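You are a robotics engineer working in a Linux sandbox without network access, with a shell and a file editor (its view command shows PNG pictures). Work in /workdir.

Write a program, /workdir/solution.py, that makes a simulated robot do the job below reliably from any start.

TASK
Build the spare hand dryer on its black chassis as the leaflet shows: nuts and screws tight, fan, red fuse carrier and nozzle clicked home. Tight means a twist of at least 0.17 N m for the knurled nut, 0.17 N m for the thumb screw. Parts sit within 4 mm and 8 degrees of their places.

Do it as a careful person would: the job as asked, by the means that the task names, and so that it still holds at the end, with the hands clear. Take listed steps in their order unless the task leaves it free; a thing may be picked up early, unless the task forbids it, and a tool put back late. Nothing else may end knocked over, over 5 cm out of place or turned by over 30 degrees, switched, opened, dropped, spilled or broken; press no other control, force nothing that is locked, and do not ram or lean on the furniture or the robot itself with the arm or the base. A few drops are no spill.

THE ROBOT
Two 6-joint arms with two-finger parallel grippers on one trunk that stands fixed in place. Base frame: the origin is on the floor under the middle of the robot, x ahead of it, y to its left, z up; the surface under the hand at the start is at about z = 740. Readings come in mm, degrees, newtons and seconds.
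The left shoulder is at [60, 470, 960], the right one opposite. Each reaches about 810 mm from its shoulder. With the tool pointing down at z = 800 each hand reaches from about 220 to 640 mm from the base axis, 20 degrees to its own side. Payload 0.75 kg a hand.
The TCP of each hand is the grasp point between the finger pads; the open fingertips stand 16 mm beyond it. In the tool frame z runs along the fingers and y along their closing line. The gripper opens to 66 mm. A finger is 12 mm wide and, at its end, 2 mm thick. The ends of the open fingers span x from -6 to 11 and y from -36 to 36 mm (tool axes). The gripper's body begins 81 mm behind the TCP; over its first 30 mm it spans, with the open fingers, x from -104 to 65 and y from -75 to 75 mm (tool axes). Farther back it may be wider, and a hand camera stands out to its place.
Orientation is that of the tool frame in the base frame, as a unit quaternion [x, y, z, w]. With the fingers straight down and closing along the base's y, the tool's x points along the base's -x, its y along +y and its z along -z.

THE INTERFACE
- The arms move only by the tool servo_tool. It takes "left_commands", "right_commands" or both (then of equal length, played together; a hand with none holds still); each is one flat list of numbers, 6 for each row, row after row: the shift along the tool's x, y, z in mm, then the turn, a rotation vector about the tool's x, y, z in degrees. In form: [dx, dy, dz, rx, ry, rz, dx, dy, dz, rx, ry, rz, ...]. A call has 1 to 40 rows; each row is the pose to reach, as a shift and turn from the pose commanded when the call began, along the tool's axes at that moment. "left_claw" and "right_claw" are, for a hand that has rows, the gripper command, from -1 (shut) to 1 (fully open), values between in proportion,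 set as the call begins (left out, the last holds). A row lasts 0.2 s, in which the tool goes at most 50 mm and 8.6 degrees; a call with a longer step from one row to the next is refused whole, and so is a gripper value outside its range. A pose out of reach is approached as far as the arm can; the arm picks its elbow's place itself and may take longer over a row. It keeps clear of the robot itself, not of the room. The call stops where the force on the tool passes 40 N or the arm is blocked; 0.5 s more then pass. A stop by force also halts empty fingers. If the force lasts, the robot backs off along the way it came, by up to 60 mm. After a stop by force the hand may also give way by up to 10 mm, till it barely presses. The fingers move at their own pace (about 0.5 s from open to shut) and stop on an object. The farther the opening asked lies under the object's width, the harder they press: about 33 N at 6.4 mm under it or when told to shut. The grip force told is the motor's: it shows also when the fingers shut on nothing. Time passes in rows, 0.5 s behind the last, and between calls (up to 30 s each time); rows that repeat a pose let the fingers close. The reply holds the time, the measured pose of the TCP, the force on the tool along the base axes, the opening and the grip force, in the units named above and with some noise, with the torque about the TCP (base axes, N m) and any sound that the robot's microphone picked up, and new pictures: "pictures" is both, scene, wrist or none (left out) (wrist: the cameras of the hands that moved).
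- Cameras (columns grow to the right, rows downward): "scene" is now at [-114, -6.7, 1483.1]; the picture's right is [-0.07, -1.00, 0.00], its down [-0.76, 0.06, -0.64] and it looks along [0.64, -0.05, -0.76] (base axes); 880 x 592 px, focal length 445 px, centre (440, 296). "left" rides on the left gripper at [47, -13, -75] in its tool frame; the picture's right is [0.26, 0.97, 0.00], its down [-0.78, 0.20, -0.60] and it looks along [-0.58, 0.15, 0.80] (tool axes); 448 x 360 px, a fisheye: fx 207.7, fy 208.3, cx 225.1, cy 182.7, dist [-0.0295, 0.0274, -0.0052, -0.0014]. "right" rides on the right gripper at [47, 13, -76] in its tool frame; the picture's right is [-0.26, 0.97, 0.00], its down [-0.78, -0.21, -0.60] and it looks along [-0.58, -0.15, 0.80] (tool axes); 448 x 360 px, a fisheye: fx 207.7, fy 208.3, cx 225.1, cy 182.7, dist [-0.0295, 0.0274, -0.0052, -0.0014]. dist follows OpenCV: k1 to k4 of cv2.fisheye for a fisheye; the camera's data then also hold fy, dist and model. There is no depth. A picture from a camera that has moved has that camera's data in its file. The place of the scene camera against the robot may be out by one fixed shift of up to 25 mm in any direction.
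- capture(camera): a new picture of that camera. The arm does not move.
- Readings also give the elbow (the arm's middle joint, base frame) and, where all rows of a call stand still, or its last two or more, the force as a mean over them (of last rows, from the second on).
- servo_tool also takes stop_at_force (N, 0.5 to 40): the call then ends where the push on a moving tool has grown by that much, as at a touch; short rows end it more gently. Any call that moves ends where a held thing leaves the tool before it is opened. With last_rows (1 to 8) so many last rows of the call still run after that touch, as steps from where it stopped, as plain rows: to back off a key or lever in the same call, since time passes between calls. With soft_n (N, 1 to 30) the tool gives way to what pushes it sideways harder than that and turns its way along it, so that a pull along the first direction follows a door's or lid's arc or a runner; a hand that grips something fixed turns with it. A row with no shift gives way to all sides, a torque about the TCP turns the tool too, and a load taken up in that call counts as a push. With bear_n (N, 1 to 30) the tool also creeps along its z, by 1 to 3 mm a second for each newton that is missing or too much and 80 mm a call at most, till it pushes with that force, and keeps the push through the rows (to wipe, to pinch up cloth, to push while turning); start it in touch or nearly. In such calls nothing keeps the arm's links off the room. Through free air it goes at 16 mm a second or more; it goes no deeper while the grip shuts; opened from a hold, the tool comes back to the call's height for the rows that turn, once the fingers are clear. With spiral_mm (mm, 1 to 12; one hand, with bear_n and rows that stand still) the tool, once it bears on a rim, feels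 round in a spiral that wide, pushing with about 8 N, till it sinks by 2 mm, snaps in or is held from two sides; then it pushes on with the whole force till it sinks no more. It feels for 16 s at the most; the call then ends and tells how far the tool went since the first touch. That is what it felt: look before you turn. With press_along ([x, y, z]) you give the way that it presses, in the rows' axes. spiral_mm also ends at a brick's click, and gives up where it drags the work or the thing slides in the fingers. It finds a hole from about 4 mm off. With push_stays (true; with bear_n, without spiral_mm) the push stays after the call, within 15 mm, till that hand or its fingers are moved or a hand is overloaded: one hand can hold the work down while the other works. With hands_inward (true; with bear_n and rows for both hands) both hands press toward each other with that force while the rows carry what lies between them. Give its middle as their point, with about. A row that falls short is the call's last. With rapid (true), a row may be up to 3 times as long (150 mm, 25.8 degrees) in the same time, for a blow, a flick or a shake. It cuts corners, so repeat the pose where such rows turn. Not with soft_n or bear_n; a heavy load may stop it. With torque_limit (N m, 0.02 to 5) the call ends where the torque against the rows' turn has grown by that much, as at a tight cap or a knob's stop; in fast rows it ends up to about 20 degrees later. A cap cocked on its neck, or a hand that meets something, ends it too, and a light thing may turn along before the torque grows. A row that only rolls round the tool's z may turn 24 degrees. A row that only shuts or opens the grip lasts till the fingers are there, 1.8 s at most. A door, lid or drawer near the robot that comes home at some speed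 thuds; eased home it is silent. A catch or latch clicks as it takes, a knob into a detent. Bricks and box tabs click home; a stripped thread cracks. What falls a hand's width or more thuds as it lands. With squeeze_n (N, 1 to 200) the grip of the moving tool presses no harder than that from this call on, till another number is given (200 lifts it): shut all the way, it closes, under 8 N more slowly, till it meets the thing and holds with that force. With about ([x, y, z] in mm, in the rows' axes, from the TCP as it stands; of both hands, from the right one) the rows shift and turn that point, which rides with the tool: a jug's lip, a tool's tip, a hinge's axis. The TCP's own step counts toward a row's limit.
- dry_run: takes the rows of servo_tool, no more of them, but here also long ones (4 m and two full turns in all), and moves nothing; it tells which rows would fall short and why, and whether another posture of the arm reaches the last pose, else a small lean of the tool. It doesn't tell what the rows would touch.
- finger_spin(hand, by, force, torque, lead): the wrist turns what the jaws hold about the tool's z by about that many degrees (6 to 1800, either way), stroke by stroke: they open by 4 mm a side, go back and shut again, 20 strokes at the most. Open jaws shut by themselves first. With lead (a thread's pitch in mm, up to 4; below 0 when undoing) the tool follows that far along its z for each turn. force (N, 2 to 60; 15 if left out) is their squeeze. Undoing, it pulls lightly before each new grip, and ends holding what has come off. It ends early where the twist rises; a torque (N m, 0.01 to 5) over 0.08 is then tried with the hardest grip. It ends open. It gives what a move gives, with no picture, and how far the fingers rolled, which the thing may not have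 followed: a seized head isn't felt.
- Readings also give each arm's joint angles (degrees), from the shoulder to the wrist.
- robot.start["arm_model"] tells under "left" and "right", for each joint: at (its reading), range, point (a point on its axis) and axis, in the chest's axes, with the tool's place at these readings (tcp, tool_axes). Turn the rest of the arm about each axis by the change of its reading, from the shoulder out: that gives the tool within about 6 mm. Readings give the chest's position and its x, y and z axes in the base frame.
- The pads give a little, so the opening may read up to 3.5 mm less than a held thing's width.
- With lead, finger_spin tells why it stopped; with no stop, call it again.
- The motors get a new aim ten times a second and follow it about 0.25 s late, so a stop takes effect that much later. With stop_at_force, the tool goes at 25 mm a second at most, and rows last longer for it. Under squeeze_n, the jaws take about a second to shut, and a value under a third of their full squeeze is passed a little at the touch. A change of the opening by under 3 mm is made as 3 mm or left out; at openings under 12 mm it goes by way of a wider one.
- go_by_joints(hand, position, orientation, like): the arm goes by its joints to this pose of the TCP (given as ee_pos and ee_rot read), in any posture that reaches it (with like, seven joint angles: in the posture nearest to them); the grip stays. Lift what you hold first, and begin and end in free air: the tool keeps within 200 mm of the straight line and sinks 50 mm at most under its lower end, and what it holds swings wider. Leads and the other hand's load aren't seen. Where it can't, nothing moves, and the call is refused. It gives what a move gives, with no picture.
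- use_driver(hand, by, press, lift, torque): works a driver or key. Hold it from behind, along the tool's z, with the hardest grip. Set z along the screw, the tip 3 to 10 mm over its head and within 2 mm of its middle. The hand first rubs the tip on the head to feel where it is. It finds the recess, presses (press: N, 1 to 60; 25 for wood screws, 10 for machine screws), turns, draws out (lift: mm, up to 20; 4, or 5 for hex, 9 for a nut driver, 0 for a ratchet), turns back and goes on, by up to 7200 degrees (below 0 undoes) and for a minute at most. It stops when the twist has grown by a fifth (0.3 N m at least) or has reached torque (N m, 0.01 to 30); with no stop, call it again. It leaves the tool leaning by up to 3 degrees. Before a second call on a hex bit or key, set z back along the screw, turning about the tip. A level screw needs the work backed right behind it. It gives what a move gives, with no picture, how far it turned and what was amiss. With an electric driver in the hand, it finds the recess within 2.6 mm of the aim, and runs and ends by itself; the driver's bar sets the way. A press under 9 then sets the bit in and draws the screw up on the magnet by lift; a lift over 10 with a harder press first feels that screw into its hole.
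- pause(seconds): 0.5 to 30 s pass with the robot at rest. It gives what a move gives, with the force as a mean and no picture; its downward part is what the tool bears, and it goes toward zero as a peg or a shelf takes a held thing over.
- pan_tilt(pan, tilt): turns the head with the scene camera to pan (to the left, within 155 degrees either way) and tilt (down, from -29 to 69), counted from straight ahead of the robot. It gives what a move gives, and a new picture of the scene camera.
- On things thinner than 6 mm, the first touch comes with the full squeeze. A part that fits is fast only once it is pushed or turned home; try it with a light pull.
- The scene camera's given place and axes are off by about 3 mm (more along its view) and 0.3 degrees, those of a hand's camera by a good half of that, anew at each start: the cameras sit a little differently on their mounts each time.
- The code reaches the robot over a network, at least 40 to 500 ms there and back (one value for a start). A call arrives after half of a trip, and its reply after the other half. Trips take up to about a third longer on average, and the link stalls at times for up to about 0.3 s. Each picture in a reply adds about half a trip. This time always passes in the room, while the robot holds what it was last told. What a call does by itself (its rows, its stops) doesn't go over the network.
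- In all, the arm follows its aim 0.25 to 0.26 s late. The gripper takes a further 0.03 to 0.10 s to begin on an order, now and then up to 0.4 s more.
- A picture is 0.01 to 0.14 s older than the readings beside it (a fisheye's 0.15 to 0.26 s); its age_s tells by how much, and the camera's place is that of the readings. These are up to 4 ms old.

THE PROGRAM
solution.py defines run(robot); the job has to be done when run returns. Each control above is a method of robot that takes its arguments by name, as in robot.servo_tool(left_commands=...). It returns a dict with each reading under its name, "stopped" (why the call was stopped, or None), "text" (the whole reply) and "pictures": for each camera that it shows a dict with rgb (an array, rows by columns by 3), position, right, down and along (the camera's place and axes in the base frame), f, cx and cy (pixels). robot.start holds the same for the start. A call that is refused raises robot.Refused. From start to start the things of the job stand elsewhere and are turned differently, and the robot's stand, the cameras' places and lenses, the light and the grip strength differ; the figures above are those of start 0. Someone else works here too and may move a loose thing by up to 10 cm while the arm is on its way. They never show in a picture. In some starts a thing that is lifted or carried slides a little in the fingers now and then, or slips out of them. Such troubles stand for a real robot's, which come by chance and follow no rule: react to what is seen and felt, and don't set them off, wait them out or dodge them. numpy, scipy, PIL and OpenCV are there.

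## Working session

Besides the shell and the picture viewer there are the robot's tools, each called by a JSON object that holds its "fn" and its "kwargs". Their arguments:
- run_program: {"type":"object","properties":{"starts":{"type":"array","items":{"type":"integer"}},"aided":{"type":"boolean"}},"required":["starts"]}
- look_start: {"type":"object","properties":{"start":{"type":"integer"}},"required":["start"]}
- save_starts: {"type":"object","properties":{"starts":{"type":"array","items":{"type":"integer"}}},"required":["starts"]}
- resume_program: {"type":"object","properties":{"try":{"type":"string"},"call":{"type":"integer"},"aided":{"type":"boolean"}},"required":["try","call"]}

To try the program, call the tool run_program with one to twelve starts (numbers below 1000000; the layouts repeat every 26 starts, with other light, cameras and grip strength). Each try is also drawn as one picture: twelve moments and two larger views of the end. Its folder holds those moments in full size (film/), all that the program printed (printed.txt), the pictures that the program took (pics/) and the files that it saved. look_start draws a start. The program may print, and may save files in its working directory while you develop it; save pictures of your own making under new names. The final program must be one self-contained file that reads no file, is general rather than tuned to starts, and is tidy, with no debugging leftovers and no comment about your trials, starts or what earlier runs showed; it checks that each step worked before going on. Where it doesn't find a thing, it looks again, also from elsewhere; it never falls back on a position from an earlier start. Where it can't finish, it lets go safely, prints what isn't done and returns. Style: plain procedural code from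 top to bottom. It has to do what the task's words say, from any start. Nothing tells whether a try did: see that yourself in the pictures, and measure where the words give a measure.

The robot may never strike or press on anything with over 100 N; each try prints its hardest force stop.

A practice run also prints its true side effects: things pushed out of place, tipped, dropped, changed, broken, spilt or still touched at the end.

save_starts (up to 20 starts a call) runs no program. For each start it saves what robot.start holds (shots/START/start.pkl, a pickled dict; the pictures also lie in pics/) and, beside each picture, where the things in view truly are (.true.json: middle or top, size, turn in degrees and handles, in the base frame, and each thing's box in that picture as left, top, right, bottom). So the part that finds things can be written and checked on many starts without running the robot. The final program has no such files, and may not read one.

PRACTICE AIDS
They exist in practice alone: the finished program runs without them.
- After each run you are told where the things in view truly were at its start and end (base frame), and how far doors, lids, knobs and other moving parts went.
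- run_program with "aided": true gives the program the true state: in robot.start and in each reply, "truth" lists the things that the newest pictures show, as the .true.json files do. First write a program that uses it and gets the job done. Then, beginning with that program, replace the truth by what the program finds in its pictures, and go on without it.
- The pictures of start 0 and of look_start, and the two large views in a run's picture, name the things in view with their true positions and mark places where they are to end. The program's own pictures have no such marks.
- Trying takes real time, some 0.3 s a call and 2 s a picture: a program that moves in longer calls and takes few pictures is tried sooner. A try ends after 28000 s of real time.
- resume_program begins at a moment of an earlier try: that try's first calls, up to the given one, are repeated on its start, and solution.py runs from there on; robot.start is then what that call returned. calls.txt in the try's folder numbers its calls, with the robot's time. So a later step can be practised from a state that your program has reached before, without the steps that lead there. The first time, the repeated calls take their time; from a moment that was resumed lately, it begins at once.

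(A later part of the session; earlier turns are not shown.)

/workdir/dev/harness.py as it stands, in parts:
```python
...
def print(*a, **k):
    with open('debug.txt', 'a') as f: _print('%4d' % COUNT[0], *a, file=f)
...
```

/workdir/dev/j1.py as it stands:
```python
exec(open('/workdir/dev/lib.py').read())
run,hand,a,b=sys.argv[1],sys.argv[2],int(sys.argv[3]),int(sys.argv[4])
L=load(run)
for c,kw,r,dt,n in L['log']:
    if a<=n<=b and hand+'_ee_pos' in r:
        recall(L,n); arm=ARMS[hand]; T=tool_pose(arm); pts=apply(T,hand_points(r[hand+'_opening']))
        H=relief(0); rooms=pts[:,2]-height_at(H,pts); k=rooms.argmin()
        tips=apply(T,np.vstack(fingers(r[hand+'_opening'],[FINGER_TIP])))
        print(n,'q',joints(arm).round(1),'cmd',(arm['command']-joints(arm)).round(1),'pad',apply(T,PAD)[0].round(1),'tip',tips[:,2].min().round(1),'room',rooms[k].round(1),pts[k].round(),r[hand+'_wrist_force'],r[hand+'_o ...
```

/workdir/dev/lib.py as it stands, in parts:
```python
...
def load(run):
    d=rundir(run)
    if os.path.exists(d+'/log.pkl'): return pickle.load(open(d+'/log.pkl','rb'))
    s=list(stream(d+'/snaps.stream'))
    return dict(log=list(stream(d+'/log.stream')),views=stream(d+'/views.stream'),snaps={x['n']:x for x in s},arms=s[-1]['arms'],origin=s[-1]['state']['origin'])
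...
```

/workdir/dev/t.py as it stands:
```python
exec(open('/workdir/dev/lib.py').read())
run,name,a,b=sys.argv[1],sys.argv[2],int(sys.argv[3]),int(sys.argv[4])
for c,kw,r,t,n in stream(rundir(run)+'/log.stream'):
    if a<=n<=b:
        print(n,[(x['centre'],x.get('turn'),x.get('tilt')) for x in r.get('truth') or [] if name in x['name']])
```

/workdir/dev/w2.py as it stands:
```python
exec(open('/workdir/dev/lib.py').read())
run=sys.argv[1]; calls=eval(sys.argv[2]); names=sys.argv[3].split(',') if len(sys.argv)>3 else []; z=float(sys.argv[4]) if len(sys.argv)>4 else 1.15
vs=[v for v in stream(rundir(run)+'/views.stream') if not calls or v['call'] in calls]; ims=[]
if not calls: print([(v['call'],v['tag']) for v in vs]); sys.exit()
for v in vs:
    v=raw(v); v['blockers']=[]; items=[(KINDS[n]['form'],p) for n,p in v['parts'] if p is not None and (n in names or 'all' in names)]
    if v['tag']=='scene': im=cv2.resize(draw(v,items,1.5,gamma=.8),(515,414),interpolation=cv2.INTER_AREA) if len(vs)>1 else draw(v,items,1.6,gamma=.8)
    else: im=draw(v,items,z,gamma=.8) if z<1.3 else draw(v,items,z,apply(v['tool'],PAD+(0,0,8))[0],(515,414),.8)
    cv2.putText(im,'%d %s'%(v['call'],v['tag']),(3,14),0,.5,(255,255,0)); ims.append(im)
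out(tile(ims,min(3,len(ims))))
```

View /workdir/pics/m.png

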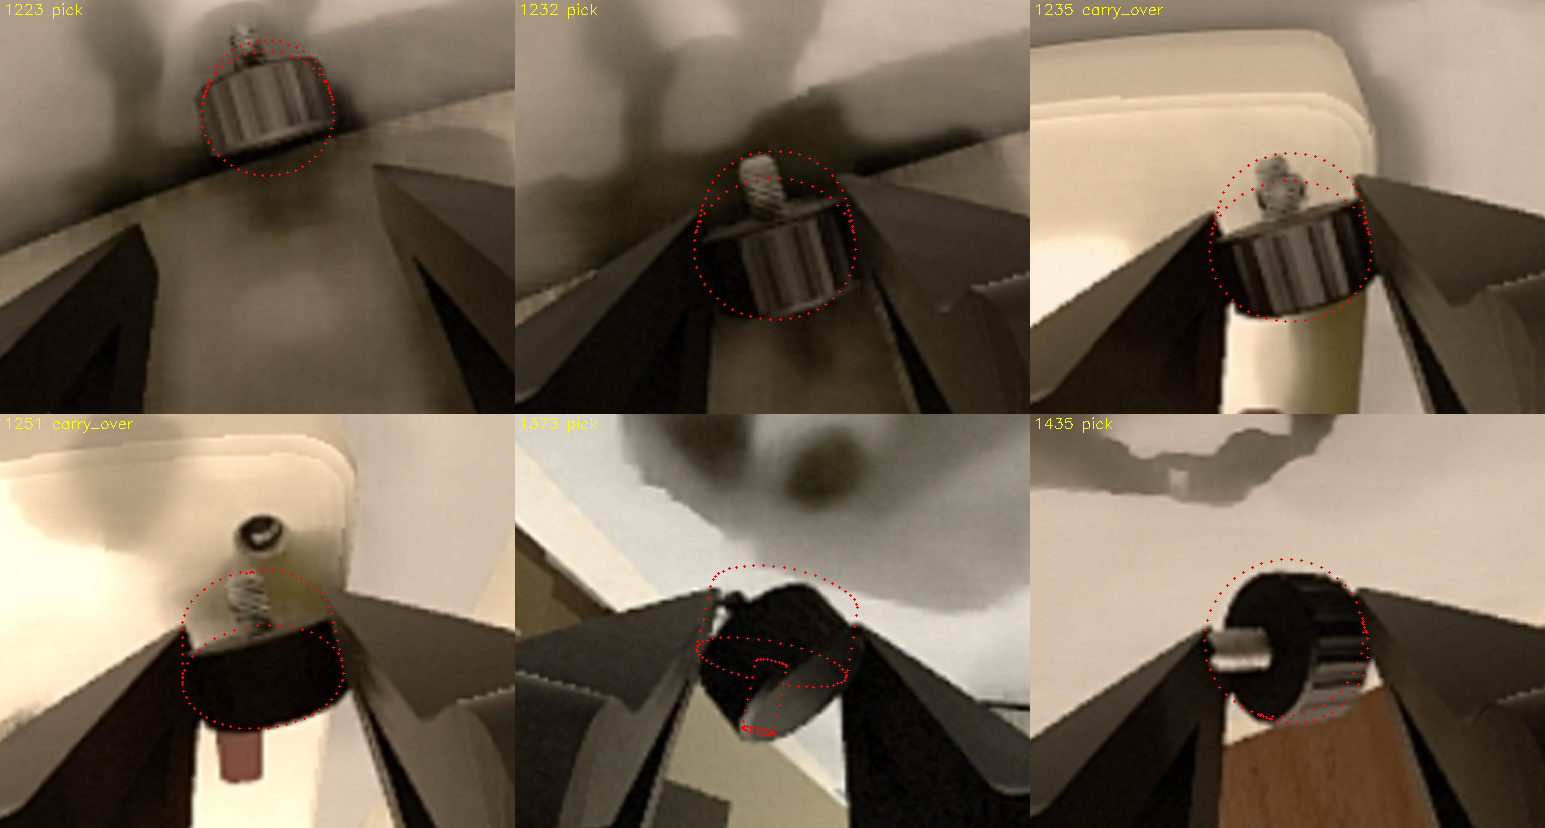

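```bash
cd /workdir; cat > dev/rests.py <<'E'
exec(open('/workdir/dev/lib.py').read().split("for _f in")[0]); import numpy as np
def stream(path):
    with open(path, 'rb') as f:
        while True:
            try: yield pickle.load(f)
            except EOFError: return
for d in sorted(glob.glob('/workdir/runs/04[3-7]*')):
    if not os.path.exists(d+'/log.stream'): continue
    seen={}
    for c,kw,r,t,n in stream(d+'/log.stream'):
        for x in r.get('truth') or []:
            if (x.get('tilt') or 0)>8 and x['centre'][2]<800:
                key=(x['name'],tuple(np.round(np.array(x['centre'])/3)),round(x['tilt']/3))
                seen.setdefault(key,[n,n,0,x]); seen[key][1]=n; seen[key][2]+=1
    print(d[-12:],'; '.join('%s %d-%d z%d t%d'%(k[0].split()[-1],a,b,x['centre'][2],x['tilt']) for k,(a,b,c,x) in seen.items() if b-a>25))
E
python dev/rests.py
```

```text
043_start133 motor 45-77 z771 t20; mount 45-77 z750 t90; nut 45-77 z751 t90
044_start166 filter 363-415 z748 t90; carrier 363-415 z756 t90; screw 363-415 z761 t90
045_start166 filter 363-435 z748 t90; carrier 363-435 z756 t90; screw 363-435 z761 t90
046_start158 carrier 1-808 z756 t90; screw 1-956 z761 t90; nut 1-295 z752 t32; screw 1-644 z761 t90; nut 296-487 z752 t31; screw 338-615 z761 t90; screw 645-1140 z761 t90; screw 1072-1139 z761 t90
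046_start209 carrier 1-889 z756 t90; nut 1-349 z753 t39; screw 1-1168 z761 t90; screw 1-1023 z761 t90; nut 350-437 z752 t37
046_start211 motor 1-285 z771 t20; mount 1-234 z750 t90; carrier 1-363 z755 t73; nut 1-613 z751 t90; carrier 399-692 z754 t74; nut 645-685 z790 t179; nut 646-930 z790 t179; carrier 693-960 z754 t76
046_start213 mount 1-183 z751 t35; carrier 1-439 z754 t59; carrier 440-522 z753 t62; carrier 523-754 z753 t63; carrier 755-955 z752 t65; carrier 1034-1068 z773 t13
046_start219 carrier 1-160 z754 t80; carrier 161-436 z754 t80; carrier 463-851 z753 t83
046_start221 carrier 1-963 z756 t90
046_start224 cassette 1-764 z750 t90; carrier 1-825 z756 t90
046_start228 carrier 1-186 z755 t71; carrier 187-218 z755 t71; carrier 219-260 z754 t71
046_start229 mount 1-186 z750 t31; carrier 1-588 z756 t90; nut 1-488 z751 t90; carrier 589-946 z756 t90
046_start230 carrier 1-841 z756 t90; screw 1-1647 z761 t90; board 944-1581 z6 t94
046_start231 carrier 1-821 z756 t90; nut 1-330 z753 t39; screw 1-961 z761 t90
046_start233 mount 1-192 z750 t90; carrier 1-410 z756 t90; mount 205-361 z771 t180; mount 267-480 z771 t180; mount 362-627 z771 t180; mount 395-583 z771 t180; carrier 409-801 z756 t90; mount 628-663 z771 t180; mount 664-883 z771 t180
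047_start237 motor 1-246 z771 t20; mount 1-195 z750 t90; carrier 1-333 z755 t73; nut 1-573 z751 t90; motor 249-279 z771 t18; carrier 334-375 z754 t73; carrier 376-421 z754 t74; carrier 422-706 z754 t74; carrier 707-918 z754 t76; carrier 919-1019 z753 t77; carrier 1020-1057 z753 t77
047_start240 carrier 1-821 z756 t90; screw 1-1117 z761 t90
047_start242 capacitor 1-908 z752 t90; mount 1-206 z750 t35; carrier 1-856 z756 t90; nut 1-515 z751 t90; screw 1012-1229 z758 t46
047_start247 carrier 1-860 z756 t90; filter 738-764 z757 t99
047_start248 mount 1-211 z750 t90; carrier 1-190 z755 t113; carrier 191-310 z755 t112; carrier 311-464 z754 t112; carrier 465-602 z754 t110; carrier 603-867 z753 t109
047_start251 capacitor 1-819 z752 t90; mount 1-194 z750 t90; carrier 1-404 z756 t90; carrier 405-788 z756 t90
047_start253 carrier 1-726 z756 t90; carrier 727-1110 z756 t90
047_start254 carrier 1-212 z755 t71; carrier 213-306 z755 t71; carrier 307-565 z754 t71; carrier 566-638 z754 t73; carrier 639-977 z754 t74
047_start255 mount 1-196 z750 t31; carrier 1-879 z756 t90; nut 1-529 z751 t90
047_start256 carrier 1-607 z756 t90; screw 1-607 z761 t90; motor 274-607 z771 t90
047_start258 carrier 1-875 z756 t90; filter 734-764 z773 t90
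047_start259 mount 1-187 z750 t90; carrier 1-447 z756 t90; carrier 448-789 z756 t90
```

```bash
cd /workdir; awk '$1>=255' runs/047_start256/debug.txt | cut -c1-150 | head -50; python dev/t.py 047_start256 "motor" 268 280 | cut -c1-200; python dev/w2.py 047_start256 "[]" | cut -c1-3000 | tail -c 900
```

```text
 255    hold [-0.02  0.01  0.05 -0.07  0.04  0.03] 0.7 43.0 [-0.2  0.   0.3  0.1 -0.1  0.1] 0.7
 259    lowered [ 0.4  -0.99  1.3  -0.39 -0.04  0.11] [ 3.7 -6.1  2.1]
 262   plan 0 right True 0.0
 265    seen [-0.9   0.52 -0.03  0.03 -0.01 -0.89] 0.51
 270    at [-0.58  0.76 -0.79  0.22  0.02  0.16]
 273    hold [ 0.45  0.05  0.62  0.1  -1.2  -0.59] 0.55 43.4 [ 0.1  0.   1.1 -0.1 -0.8 -0.6] 0.56
 274 STOPPED stopped in row 14 (right hand): the held thing left the tool; the commanded pose is now the measured one
 274 Trouble: the right arm was stopped in row 14 (right hand): the held thing left the tool; the commanded pose is now the measured one.
 281    sight chassis [ 0.53  0.22  0.29 -0.01  0.04 -0.19] 0.86 1033
 283    sight chassis [ 0.04  0.53 -0.24  0.   -0.05  0.25] 0.84 1142
 285   watch motor 0.18
 290   inspect motor [-50.  84.  25.] 2 -0.36 0.22
 292   inspect motor [-50.  84.  25.] 3 -0.51 0.05
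 297   inspect motor [-203. -109.   41.] 2 -0.23 0.07
 299   inspect motor [-203. -109.   41.] 3 -0.22 0.2
 349 Trouble: the motor is not to be found.
 352    sight chassis [ 0.36 -0.52  0.19  0.    0.1  -0.36] 0.87 1126
 354    sight chassis [-0.86  0.37 -0.35  0.02 -0.02  0.24] 0.83 1300
 360   inspect motor [-203. -109.   41.] 2 -0.25 0.02
 362   inspect motor [-203. -109.   41.] 3 -0.23 0.16
 412 Trouble: the motor is not to be found.
 415    sight chassis [ 0.53 -0.45  0.22  0.01  0.09 -0.16] 0.86 1094
 417    sight chassis [-0.1  -0.54 -0.38 -0.15  0.06  0.1 ] 0.76 1275
 423   inspect motor [-203. -108.   41.] 2 -0.29 0.0
 425   inspect motor [-203. -108.   41.] 3 -0.3 0.28
 429   inspect motor [ 148. -192.   15.] 2 -0.41 0.01
 431   inspect motor [ 148. -192.   15.] 3 -0.39 0.02
 481 Trouble: the motor is not to be found.
 484    sight chassis [ 0.45  0.6   0.34 -0.01  0.05 -0.11] 0.87 1111
 486    sight chassis [-0.48  0.5  -0.28 -0.   -0.03  0.25] 0.8 1318
 492   inspect motor [-203. -109.   41.] 2 -0.23 0.19
 494   inspect motor [-203. -109.   41.] 3 -0.31 0.29
 544 Trouble: the motor is not to be found.
 547    sight chassis [ 0.04 -0.55  0.43 -0.01  0.08 -0.25] 0.86 1086
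 549    sight chassis [ 0.01  0.32 -0.08 -0.   -0.05  0.17] 0.81 1309
 555   inspect motor [-203. -108.   41.] 2 -0.26 0.03
 557   inspect motor [-203. -108.   41.] 3 -0.23 0.18
 607 Trouble: the motor is not to be found.
 607 FAILED motor it does not work
 607 ABORTED
 607 @ end clock 1715 real 2198 cpu 277 rss 281
268 [([340.0, 10.0, 774.0], None, 0), ([517.0, -177.0, 771.0], None, 0), ([517.0, -62.0, 771.0], None, 0)]
269 [([340.0, 10.0, 774.0], None, 0), ([517.0, -177.0, 771.0], None, 0), ([517.0, -62.0, 771.0], None, 0)]
270 [([340.0, 10.0, 774.0], None, 0), ([517.0, -177.0, 771.0], None, 0), ([517.0, -62.0, 771.0], None, 0)]
271 [([340.0, 11.0, 774.0], None, 0), ([517.0, -177.0, 771.0], None, 0), ([517.0, -62.0, 771.0], None, 0)]
272 [([338.0, 8.0, 788.0], None, 1), ([517.0, -177.0, 771.0], None, 0), ([517.0, -62.0, 771.0], None, 0)]
273 [([338.0, 8.0, 788.0], None, 1), ([517.0, -177.0, 771.0], None, 0), ([517.0, -62.0, 771.0], None, 0)]
274 [([395.0, 25.0, 771.0], None, 90), ([517.0, -177.0, 771.0], None, 0), ([517.0, -62.0, 771.0], None, 0)]
275 [([395.0, 25.0, 771.0], None, 90), ([517.0, -177.0, 771.0], None, 0), ([517.0, -62.0, 771.0], None, 0)]
276 [([395.0, 25.0, 771.0], None, 90), ([517.0, -177.0, 771.0], None, 0), ([517.0, -62.0, 771.0], None, 0)]
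277 [([395.0, 25.0, 771.0], None, 90), ([517.0, -177.0, 771.0], None, 0), ([517.0, -62.0, 771.0], None, 0)]
278 [([395.0, 25.0, 771.0], None, 90), ([517.0, -177.0, 771.0], None, 0), ([517.0, -62.0, 771.0], None, 0)]
279 [([395.0, 25.0, 771.0], None, 90), ([517.0, -177.0, 771.0], None, 0), ([517.0, -62.0, 771.0], None, 0)]
280 [([395.0, 25.0, 771.0], None, 90), ([517.0, -177.0, 771.0], None, 0), ([517.0, -62.0, 771.0], None, 0)]
2, 'find_work'), (354, 'find_work'), (356, 'scene'), (358, 'inspect'), (360, 'inspect'), (362, 'inspect'), (364, 'scene'), (366, 'overview'), (368, 'overview'), (370, 'overview'), (372, 'overview'), (374, 'overview'), (376, 'overview'), (378, 'overview'), (381, 'overview'), (383, 'overview'), (385, 'overview'), (387, 'overview'), (389, 'scene'), (391, 'overview'), (393, 'overview'), (395, 'overview'), (397, 'overview'), (399, 'overview'), (401, 'overview'), (403, 'overview'), (406, 'overview'), (408, 'overview'), (410, 'overview'), (412, 'overview'), (415, 'find_work'), (417, 'find_work'), (419, 'scene'), (421, 'inspect'), (423, 'inspect'), (425, 'inspect'), (427, 'inspect'), (429, 'inspect'), (431, 'inspect'), (433, 'scene'), (435, 'overview'), (437, 'overview'), (439, 'overview'), (441, 'overview'), (443, 'overview'), (445, 'overview'), (447, 'overview'), (450, 'overview'), (452, 'ove
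```

```bash
cd /workdir; python dev/w2.py 047_start256 "[290,292,285,368,374,376]" "none" 1.15; cat > dev/slips.py <<'E'
exec(open('/workdir/dev/lib.py').read().split("for _f in")[0]); import numpy as np
def stream(path):
    with open(path, 'rb') as f:
        while True:
            try: yield pickle.load(f)
            except EOFError: return
for d in sorted(glob.glob('/workdir/runs/04[3-7]*')):
    if not os.path.exists(d+'/log.stream'): continue
    S={s['n']:s for s in stream(d+'/snaps.stream')}
    picks=0;was=None
    for n in sorted(S):
        h=[a['held'] for a in S[n]['arms'].values() if a['held'] is not None]
        if h and not was: picks+=1
        was=h
    o=[]
    for c,kw,r,t,n in stream(d+'/log.stream'):
        if 'left the tool' in (r.get('stopped') or ''):
            s=S[n-1]; h=[s['parts'][a['held']]['kind'] for a in s['arms'].values() if a['held'] is not None]
            o.append((n,h,[ (x['centre'],x.get('tilt')) for x in r.get('truth') or [] if h and x['name'].endswith(h[0])]))
    print(d[-12:],picks,o)
E
python dev/slips.py
```

```text
043_start133 0 []
044_start166 0 []
045_start166 0 []
046_start158 18 []
046_start209 20 [(603, [], []), (636, [], []), (710, [], [])]
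046_start211 17 [(522, [], []), (561, [], []), (1159, [], []), (1364, [], []), (1394, [], []), (1451, [], [])]
046_start213 18 [(1485, [], [])]
046_start219 20 [(528, ['knurled nut'], [([382.0, -74.0, 756.0], 0), ([565.0, 44.0, 788.0], 0)]), (1371, [], []), (1439, [], [])]
046_start221 21 [(647, [], []), (696, [], []), (730, [], []), (757, [], [])]
046_start224 20 []
046_start228 2 []
046_start229 21 [(653, [], []), (674, [], []), (705, [], []), (726, [], []), (781, [], []), (1430, [], []), (1461, [], []), (1489, [], []), (1518, [], []), (1548, [], [])]
046_start230 18 [(260, ['motor'], [([335.0, 5.0, 774.0], 0)])]
046_start231 19 [(1382, [], []), (1412, [], [])]
046_start233 18 [(584, [], []), (628, [], []), (1254, [], []), (1311, [], []), (1340, [], []), (1366, [], [])]
047_start237 22 [(249, ['motor'], [([619.0, 383.0, 771.0], 18)])]
047_start240 20 []
047_start242 26 []
047_start247 20 []
047_start248 23 []
047_start251 19 []
047_start253 20 []
047_start254 21 []
047_start255 21 []
047_start256 5 [(274, ['motor'], [([395.0, 25.0, 771.0], 90)])]
047_start258 22 []
047_start259 16 []Traceback (most recent call last):
  File "/workdir/dev/w2.py", line 10, in <module>
    out(tile(ims,min(3,len(ims))))
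        ~~~~^^^^^^^^^^^^^^^^^^^^^
  File "<string>", line 7, in tile
    return _nx.concatenate(arrs, 1, dtype=dtype, casting=casting)
           ~~~~~~~~~~~~~~~^^^^^^^^^^^^^^^^^^^^^^^^^^^^^^^^^^^^^^^
ValueError: all the input array dimensions except for the concatenation axis must match exactly, but along dimension 0, the array at index 0 has size 414 and the array at index 1 has size 413
```

View /workdir/pics/m.png

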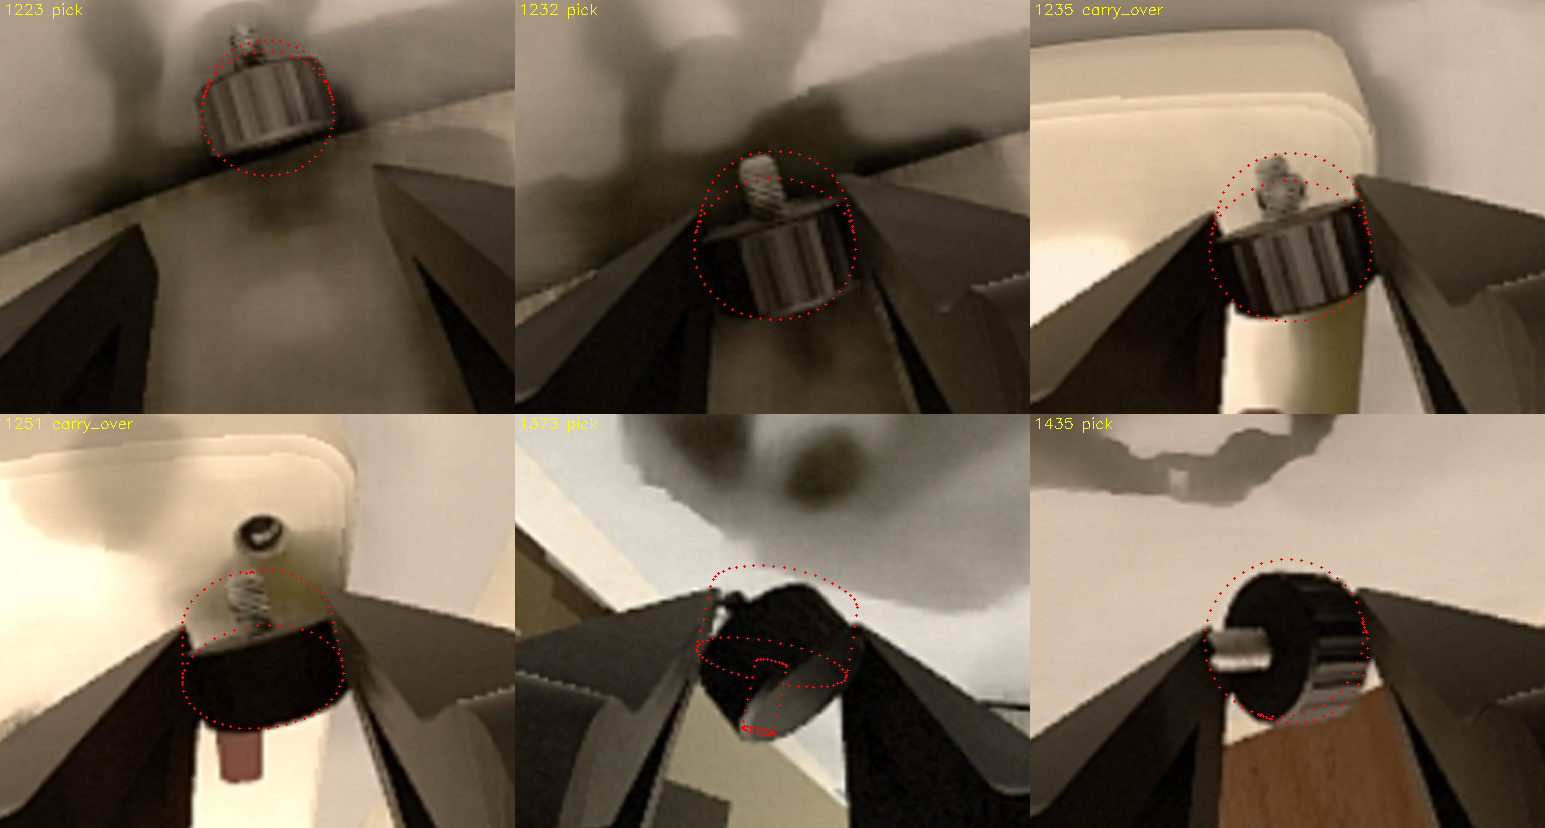

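```bash
cd /workdir; sed -i 's/out(tile(ims,min(3,len(ims))))/out(tile([cv2.resize(i,ims[0].shape[1::-1]) for i in ims],min(3,len(ims))))/' dev/w2.py; python dev/w2.py 047_start256 "[290,292,285,368,374,376]" "none" 1.15; awk '$1>=985 && $1<=1036' runs/047_start242/debug.txt | cut -c1-150; echo; awk '$1>=1690' runs/047_start242/debug.txt | cut -c1-150
```

```text
 985    seen [ 0.69  0.4  -1.54 -0.01  0.05  0.5 ] 1.05
 990    at [ 0.72  0.33  0.73  0.1  -0.05  0.07]
 993    hold [ 0.5   0.   -0.29  0.17 -0.26  0.16] 1.04 45.1 [ 0.8  0.1 -1.2 -0.2  0.1  0. ] 1.01
 996    hold [ 0.05 -0.02  0.   -0.01  0.06  0.01] 0.52 45.1 [ 0.4  0.1 -1.  -0.4  0.5 -0.1] 0.5
1000    land [ 0.95  5.72 -1.6   0.56 -0.67  0.31] 4.3
1001    land [ 2.64 -2.83  2.19  0.65 -0.6  -0.56] 11.3
1002    land [ 3.07 -0.23  1.76  0.71 -0.68 -0.26] 12.2
1003    land [ 1.09 -1.05  1.29  0.38 -0.56  0.16] 10.1
1006    hold [-0.08  0.01  0.03 -0.51  1.5  -0.  ] 0.51 45.1 [ 0.  -0.1 -1.1 -1.1  2.  -0.6] 0.63
1008    land [ 0.03  0.6  -5.73  0.27 -0.    0.19] 0.5
1010    lowered [-0.5   4.7   2.83  0.54 -0.41  0.37] [0.9 0.9 2.7]
1017    seat [-0.59  0.08 -1.25 -1.25 -0.37  0.04] 0.91
1017 @ cover clock 2457 real 4996 cpu 231 rss 390
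1017 Done: cover.
1019   watch thumb screw 1.0
1023   inspect thumb screw [  -5. -116.   11.] 2 0.55 0.09
1025   inspect thumb screw [  -5. -116.   11.] 3 0.45 0.15
1025   plan 29 right True 24.0
1027    seen [ 0.58 -0.43  0.01  0.02  0.   -0.01] 0.96
1030    at [-0.04 -0.76 -0.38 -0.1   0.17  0.03]
1033    hold [-0.26  0.03  0.05 -0.08 -1.34  0.09] 1.42 22.4 [-0.5 -0.   0.6 -0.3 -1.9  1.1] 1.44
1036    hold [ 0.02  0.01  0.01 -0.01 -0.12  0.01] 1.45 22.4 [-0.1  0.   0.2 -0.1 -0.3  0.5] 1.49
1036    sight cover [ 1.02  0.83  0.32  0.04 -0.04  0.18] 0.8 370

1691    twists [-0.02 -0.03  0.04  0.01  0.06 -0.04  0.04  0.05  0.14  0.18  0.19  0.25  0.35  0.26  0.32] 6.28
1693    sight cover [-0.69 -0.79  1.3   0.57  0.19  0.2 ] 0.81 889
1695    sight cover [-0.22 -0.25 -0.39  0.42  0.44  0.1 ] 0.65 990
1695    seat [ 0.96 -0.15 -1.12  4.66  0.01 -0.42] 1.05
1695 @ thumb screw clock 4070 real 8018 cpu 273 rss 390
1695 Done: thumb screw.
1697   plan 2 right True 1.0
1700    seen [ 1.38  0.33 -0.01 -0.02  0.    0.22] 0.57
1706    at [-0.59 -0.45 -0.51  0.17  0.33 -0.46]
1709    hold [ 0.05 -0.01 -0.16  0.13  0.14  0.22] 0.44 51.1 [ 0.6  0.1 -0.9  1.   1.3  0.7] 0.49
1712    hold [ 0.16  0.06 -0.04  0.15 -0.96  0.11] 0.57 51.1 [ 0.8  0.1 -1.   0.7  0.1  0.1] 0.66
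1712    sight cover [-0.46  1.13  0.46  0.09 -0.05  0.54] 0.79 495
1713    land [ 0.74 -1.73 -3.79  0.12 -0.3  -0.1 ] 3.4
1715    lowered [ 1.06 -1.44  3.62  0.15 -0.34 -0.29] [2.  0.3 8.1]
1720    sight cover [-0.38 -0.64 -0.45  0.19  0.04 -0.38] 0.88 620
1722    sight cover [ 0.22 -0.5   0.08  0.04  0.44 -0.38] 0.81 784
1722    seat [ 0.96 -0.9   8.08  0.87 -1.21 -0.07] 0.7
1724 Trouble: the nozzle is not where it was.
1727    sight cover [0.24 0.37 0.36 0.14 0.01 0.52] 0.94 514
1729    sight cover [ 1.21 -0.81 -0.34  0.34  0.04  0.1 ] 0.73 763
1733 Trouble: the nozzle is not where it was.
1736    sight cover [-1.34  0.94  0.16  0.1   0.05 -0.04] 0.93 540
1738    sight cover [ 1.47 -0.85 -0.36  0.33  0.03  0.1 ] 0.72 760
1742 Trouble: the nozzle is not where it was.
1745    sight cover [-1.3   0.5   0.16  0.11 -0.01 -0.09] 0.92 526
1747    sight cover [ 0.75 -0.61 -0.32  0.32  0.09  0.09] 0.73 761
1751 Trouble: the nozzle is not where it was.
1754    sight cover [-0.83  0.89  0.21  0.12  0.02 -0.09] 0.93 526
1756    sight cover [ 1.11 -0.94 -0.38  0.32  0.09  0.07] 0.73 770
1760 Trouble: the nozzle is not where it was.
1763    sight cover [-1.29  0.89  0.05  0.1   0.01 -0.15] 0.93 528
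1765    sight cover [ 1.23 -0.93 -0.25  0.27  0.06  0.24] 0.72 760
1774    press 5 [-0.55 -0.88 -2.24] [ 2.1  1.3 10. ]
1775    press 10 [-0.21 -0.47 -3.1 ] [ 1.6  0.7 13.6]
1776    press 15 [-1.14 -1.25 -6.23] [-0.5 -1.1 14.6]
1777 HEARD snap
1777    press 20 [-0.46 -0.94 -7.05] [ 0.3 -1.  17.8]
1779 @ nozzle clock 4277 real 8338 cpu 283 rss 390
1779 Done: nozzle.
1780 @ end clock 4283 real 8342 cpu 283 rss 390
```

View /workdir/pics/m.png

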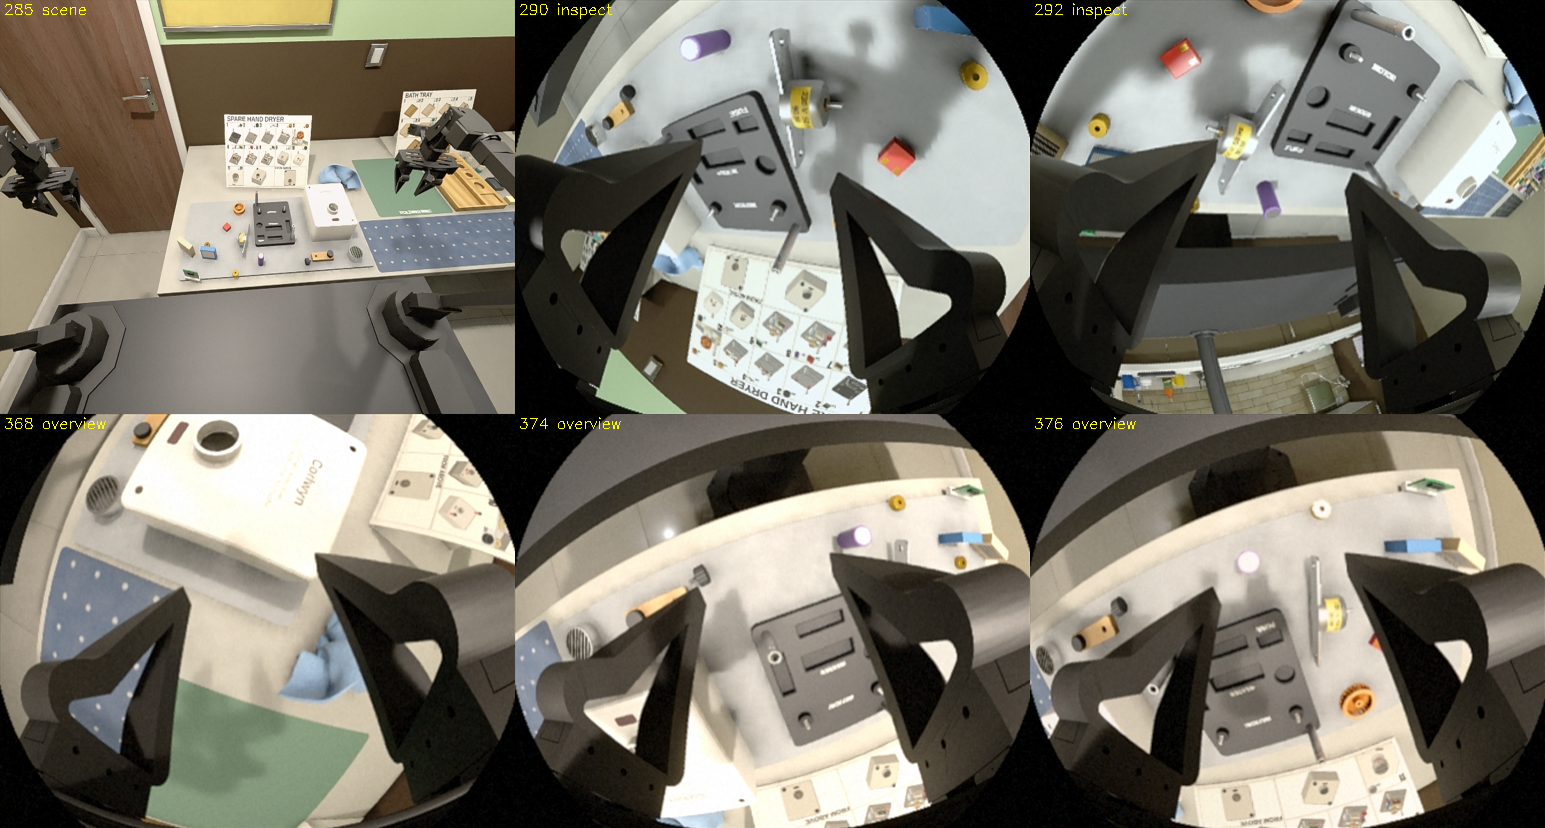

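```bash
cd /workdir; grep -E "aside|room" runs/047_start242/debug.txt; echo 258; awk '$1>=712 && $1<=790' runs/047_start258/debug.txt | cut -c1-150; python dev/t.py 047_start258 filter 722 736 | cut -c1-100; echo 247;  awk '$1>=712 && $1<=775' runs/047_start247/debug.txt | cut -c1-150;  python dev/t.py 047_start247 filter 722 740 | cut -c1-100
```

```text
258
 712 @ fan wheel clock 2087 real 4541 cpu 139 rss 254
 712 Done: fan wheel.
 714   plan 126 left True 40.0
 717    seen [ 0.63 -0.35 -0.01  0.05  0.1  -0.15] 1.6
 720    at [-0.89  0.56 -0.68 -0.09  0.12  0.17]
 723    hold [-0.1   0.2  -0.13 -1.13  1.82 -1.28] 2.43 14.8 [ 0.5  0.3 -1.5 -1.9 -3.4 -1.9] 2.49
 727    hold [-0.08  0.   -0.03 -0.07  0.31  0.19] 2.58 14.8 [-0.2  0.2  0.6  1.5 -1.5  0.6] 2.68
 727    sight chassis [-0.56  0.72  0.38 -0.16  0.07 -0.09] 0.79 712
 729    land [ 2.06  0.21 -3.35 -0.19 -0.15  0.12] 3.7
 731    lowered [ 1.8  -1.96  2.46 -0.23 -0.18  0.02] [ 12.2 -20.4  -6.3]
 736    sight chassis [-0.12 -0.2   0.31 -0.13 -0.08  0.24] 0.74 793
 738    sight chassis [-0.25  1.54  0.27  0.04  0.04  0.46] 0.55 969
 738    seat [-0.89 -1.1  16.21 -0.04  1.46  8.25] -0.29
 741    sight chassis [ 0.7  -0.86  0.32  0.22  0.12 -0.36] 0.77 823
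 741    seat [-1.54 -0.48 17.03 -0.08  1.88  8.75] -0.33
 743    sight chassis [-0.05  0.15  0.15 -0.01  0.13  0.01] 0.76 1086
 743    seat [-1.58  0.82 -0.61  0.25  0.78  0.4 ] -0.56
 743 Trouble: the air filter does not show in its place.
 746    sight chassis [-0.16 -0.23  0.53 -0.02  0.06 -0.08] 0.76 912
 748    sight chassis [ 0.45 -0.09  0.07  0.04  0.11 -0.03] 0.75 950
 750   watch air filter 0.35
 754   inspect air filter [-25. -70.  35.] 2 0.52 0.53
 754   plan 333 right False 10.0
 757    seen [-1.21  8.07  0.   -0.02  0.03 -0.36] 1.02
 764    at [ 0.94  0.6   2.15  0.13 -0.33  0.24]
 767    hold [-0.04  0.5   0.52 -0.47 -0.2  -0.66] 1.11 56.2 [-1.5 -0.2  4.4  0.  -0.6  0.4] 1.34
 771    hold [-0.34  0.03  0.01 -0.1  -0.33  0.89] 0.97 56.2 [-0.9 -0.7  4.1  0.1  2.2  0.9] 1.37
 777    lowered [ 4.57  0.21  5.23  0.64 -0.19 -0.4 ] [ -6.6 -11.4   9.9]
 780   plan 211 left False 45.0
 784    seen [ 1.26  0.14 -0.03 -0.03  0.01  0.32] 1.89
 790    at [ 0.07  1.86  0.45 -0.02  0.08  0.43]
722 [([326.0, 295.0, 799.0], None, 1)]
723 [([326.0, 295.0, 799.0], None, 1)]
724 [([502.0, 7.0, 924.0], None, 19)]
725 [([490.0, -35.0, 813.0], None, 4)]
726 [([495.0, -39.0, 805.0], None, 2)]
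727 [([495.0, -39.0, 805.0], None, 2)]
728 [([492.0, -38.0, 802.0], None, 3)]
729 [([495.0, -38.0, 791.0], None, 2)]
730 [([494.0, -38.0, 786.0], None, 2)]
731 [([495.0, -39.0, 785.0], None, 2)]
732 [([497.0, -44.0, 795.0], None, 2)]
733 [([496.0, -41.0, 793.0], None, 7)]
734 [([491.0, -15.0, 773.0], None, 90)]
735 [([491.0, -15.0, 773.0], None, 90)]
736 [([491.0, -15.0, 773.0], None, 90)]
247
 713    sight chassis [-0.14 -0.46  0.47 -0.06  0.09  0.16] 0.84 771
 715    sight chassis [ 0.11  0.57  0.37  0.1   0.03 -0.04] 0.79 1018
 715    seat [-0.21  0.8   0.66 -1.32 -0.25 -8.62] 1.13
 723    press 5 [ 0.1   0.07 -0.32] [-11.4  -8.9   7.4]
 724    press 10 [ 0.26  0.21 -0.53] [ 8.1  5.1 14. ]
 725 HEARD snap
 725    press 15 [ 0.16  0.13 -1.53] [ 0.6  1.5 17.6]
 727 @ fan wheel clock 2099 real 4375 cpu 162 rss 307
 727 Done: fan wheel.
 729   plan 150 left False 35.0
 731    seen [ 6.61  4.93  0.   -0.05  0.06  3.19] 1.44
 738    at [ -5.64  -0.61 -10.01   0.48   1.36  -0.36]
 739 Trouble: the air filter is not in the fingers.
 745    sight chassis [-0.85 -0.34  0.33  0.01  0.02  0.02] 0.83 1096
 747    sight chassis [ 0.38  0.23 -0.21 -0.   -0.   -0.09] 0.82 1372
 749   watch air filter 0.77
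 753   inspect air filter [132. 279.  28.] 2 1.3 0.55
 753   plan 256 left False 40.0
 756    seen [-0.28 -0.41  0.    0.   -0.02  0.3 ] 1.52
 764    at [-0.6  -0.96 -0.16  0.15 -0.19 -0.11]
 767    hold [ 0.12  0.29 -0.17  0.33 -1.18  0.28] 1.66 54.7 [ 0.3  0.4 -0.5  0.8 -1.6  0.6] 1.67
 770    hold [ 0.08  0.03 -0.02  0.1  -0.11 -0.05] 1.4 54.7 [ 0.3  0.2 -0.4  0.6 -0.6  0.2] 1.38
 775    lowered [-0.   -0.63  0.03 -0.29  0.01  0.11] [-5.8 14.3  3.7]
722 [([649.0, 207.0, 777.0], None, 0)]
723 [([649.0, 207.0, 777.0], None, 0)]
724 [([649.0, 207.0, 777.0], None, 0)]
725 [([649.0, 207.0, 777.0], None, 0)]
726 [([649.0, 207.0, 777.0], None, 0)]
727 [([649.0, 207.0, 777.0], None, 0)]
728 [([649.0, 207.0, 777.0], None, 0)]
729 [([649.0, 207.0, 777.0], None, 0)]
730 [([654.0, 207.0, 778.0], None, 10)]
731 [([654.0, 207.0, 778.0], None, 10)]
732 [([658.0, 207.0, 778.0], None, 16)]
733 [([658.0, 207.0, 778.0], None, 18)]
734 [([665.0, 214.0, 776.0], None, 35)]
735 [([664.0, 214.0, 776.0], None, 38)]
736 [([663.0, 214.0, 775.0], None, 40)]
737 [([657.0, 207.0, 757.0], None, 94)]
738 [([658.0, 207.0, 757.0], None, 99)]
739 [([658.0, 207.0, 757.0], None, 99)]
740 [([658.0, 207.0, 757.0], None, 99)]
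```

```bash
cd /workdir; python dev/j1.py 047_start258 left 727 734; python dev/j1.py 047_start247 left 728 739; python dev/w2.py 047_start247 "[731]" "air filter" 1.15; cp pics/m.png pics/a.png;  python dev/w2.py 047_start258 "[727]" "air filter,chassis" 1.15; python - <<'E'
import cv2,numpy as np
a=cv2.imread('/workdir/pics/a.png'); m=cv2.imread('/workdir/pics/m.png')
cv2.imwrite('/workdir/pics/m.png',np.hstack([a,m]))
E
```

```text
727 q [-59.9 -12.2  20.9  38.3  66.2 109.3] cmd [ 0.2 -0.3 -1.5  0.4  0.6 -0. ] pad [-25.6 -68.9  68.7] tip 63.1 room -20.3 [-28. -77.  63.] [0.9, -2.1, 2.1] 14.8 
728 q [-60.1 -12.   20.9  38.2  66.5 109.2] cmd [-0.2 -0.7 -0.8  0.1  0.2 -0.2] pad [-28.4 -68.7  65.5] tip 59.9 room -23.5 [-31. -77.  60.] [-8.6, 16.0, 2.5] 14.8 
729 q [-59.8 -11.1  21.3  38.7  65.  108.2] cmd [ 0.2 -1.1  0.2  0.4 -0.4 -0.6] pad [-25.3 -67.9  54.5] tip 48.9 room -34.5 [-27. -76.  49.] [-10.3, 17.2, 3.7] 14.8 
730 q [-59.9  -9.7  19.6  38.6  65.8 108.5] cmd [-0.3 -1.5  0.8  0.5 -0.9 -0.7] pad [-25.9 -69.   49.6] tip 43.9 room -39.5 [-28. -77.  44.] [-2.6, 4.9, 1.9] 14.8 
731 q [-59.9  -9.8  20.   38.7  65.1 108.2] cmd [-0.3 -2.7  0.4  0.5 -0.6 -0.7] pad [-25.6 -70.   48.3] tip 42.7 room -40.7 [-28. -77.  43.] [12.2, -20.4, -6.3] 14.8 
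732 q [-59.9  -9.6  17.8  38.4  65.7 108.8] cmd [-0.2 -2.4  0.9  0.6 -0.5 -0.7] pad [-23.3 -74.6  58.9] tip 53.4 room -9.6 [-25. -66.  53.] [2.0, -3.3, -2.6] 14.8 
733 q [-60.   -9.5  16.9  38.3  66.7 108.9] cmd [-0.2 -2.5  1.8  0.7 -1.4 -0.8] pad [-23.4 -74.5  63. ] tip 57.5 room 34.6 [-86. -75. 127.] [-9.4, 17.6, 1.0] 29.8 
734 q [-60.  -11.   14.5  37.5  69.4 111.1] cmd [-0.1 -2.5 -0.7  0.1  0.1  0.1] pad [-22.8 -76.2  91.1] tip 85.5 room 62.4 [-86. -65. 154.] [1.3, -2.6, -4.9] 29.8 
728 q [  8.3 -98.6  99.9   0.   87.3  -0.1] cmd [ 0.1 -0.5 -0.  -0.2 -0.3 -0.2] pad [-203.7  577.1  297.8] tip 293.8 room 302.8 [-214.  610.  294.] [1.4, 0.4, 0.0] 65.7 
730 q [ -15.8  -24.3   44.2  -32.4   52.9 -111.8] cmd [-0.7  0.1 -0.5 -0.6 -0.  -0.3] pad [127.4 279.8  62.7] tip 57.2 room 57.2 [112. 276.  57.] [-12.8, 6.2, 6.1] 30.0 
731 q [ -15.7  -24.3   44.2  -32.5   52.9 -111.9] cmd [-0.7  0.1 -0.5 -0.5 -0.  -0.2] pad [127.6 279.6  62.7] tip 57.3 room 57.3 [112. 275.  57.] [-11.4, 5.5, 6.5] 29.6 
732 q [ -15.8  -23.8   43.5  -32.4   51.6 -114. ] cmd [-0.  -0.3 -0.1 -0.2 -0.6 -0.3] pad [134.  279.6  62.3] tip 56.9 room 2.1 [121. 273.  58.] [-13.3, 4.2, 5.3] 29.6 
733 q [ -15.8  -23.8   43.7  -32.3   51.1 -114.4] cmd [-0.1 -2.1  0.4 -0.2 -0.4  0.1] pad [135.3 280.4  61.8] tip 56.4 room 0.2 [121. 276.  56.] [17.1, -4.9, -2.5] 29.6 
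734 q [ -14.6  -22.5   43.3  -33.4   48.8 -112.6] cmd [-1.2  0.2  1.  -0.3  0.1  0.4] pad [146.6 292.   52.9] tip 47.0 room -9.1 [131. 286.  47.] [-2.5, 2.6, 8.7] 30.4 
735 q [ -14.6  -22.3   43.2  -33.3   48.8 -112.3] cmd [-2.   0.4  1.3 -0.2  0.5  0.4] pad [146.8 292.4  51.2] tip 45.3 room -10.9 [131. 287.  45.] [-4.0, 4.2, 9.7] 30.8 
736 q [ -14.4  -22.2   43.5  -33.8   48.6 -112. ] cmd [-2.1  0.5  1.   0.   0.9 -0.2] pad [146.6 292.9  49.9] tip 44.0 room -12.1 [131. 287.  44.] [-0.3, 3.9, 10.1] 30.8 
737 q [ -16.5  -20.9   44.6  -33.1   49.9 -112.2] cmd [-0.1 -0.7 -0.1 -0.2 -0.2 -0.1] pad [123.2 274.8  25.7] tip 20.2 room -36.0 [135. 283.  20.] [3.2, -0.4, 2.0] 29.6 
738 q [ -15.9  -21.2   44.2  -33.    49.7 -112.6] cmd [ 0.3 -2.5 -0.4 -0.6 -0.5  0.2] pad [130.1 280.7  32.2] tip 26.8 room 26.9 [116. 276.  27.] [0.7, 0.4, -6.4] 29.6 
739 q [ -15.8  -21.3   44.2  -33.1   49.7 -112.6] cmd [ 0.3 -2.4 -0.3 -0.5 -0.5  0.2] pad [130.6 280.9  33.1] tip 27.8 room -28.4 [130. 283.  28.] [5.0, -2.6, -5.4] 0.0 
```

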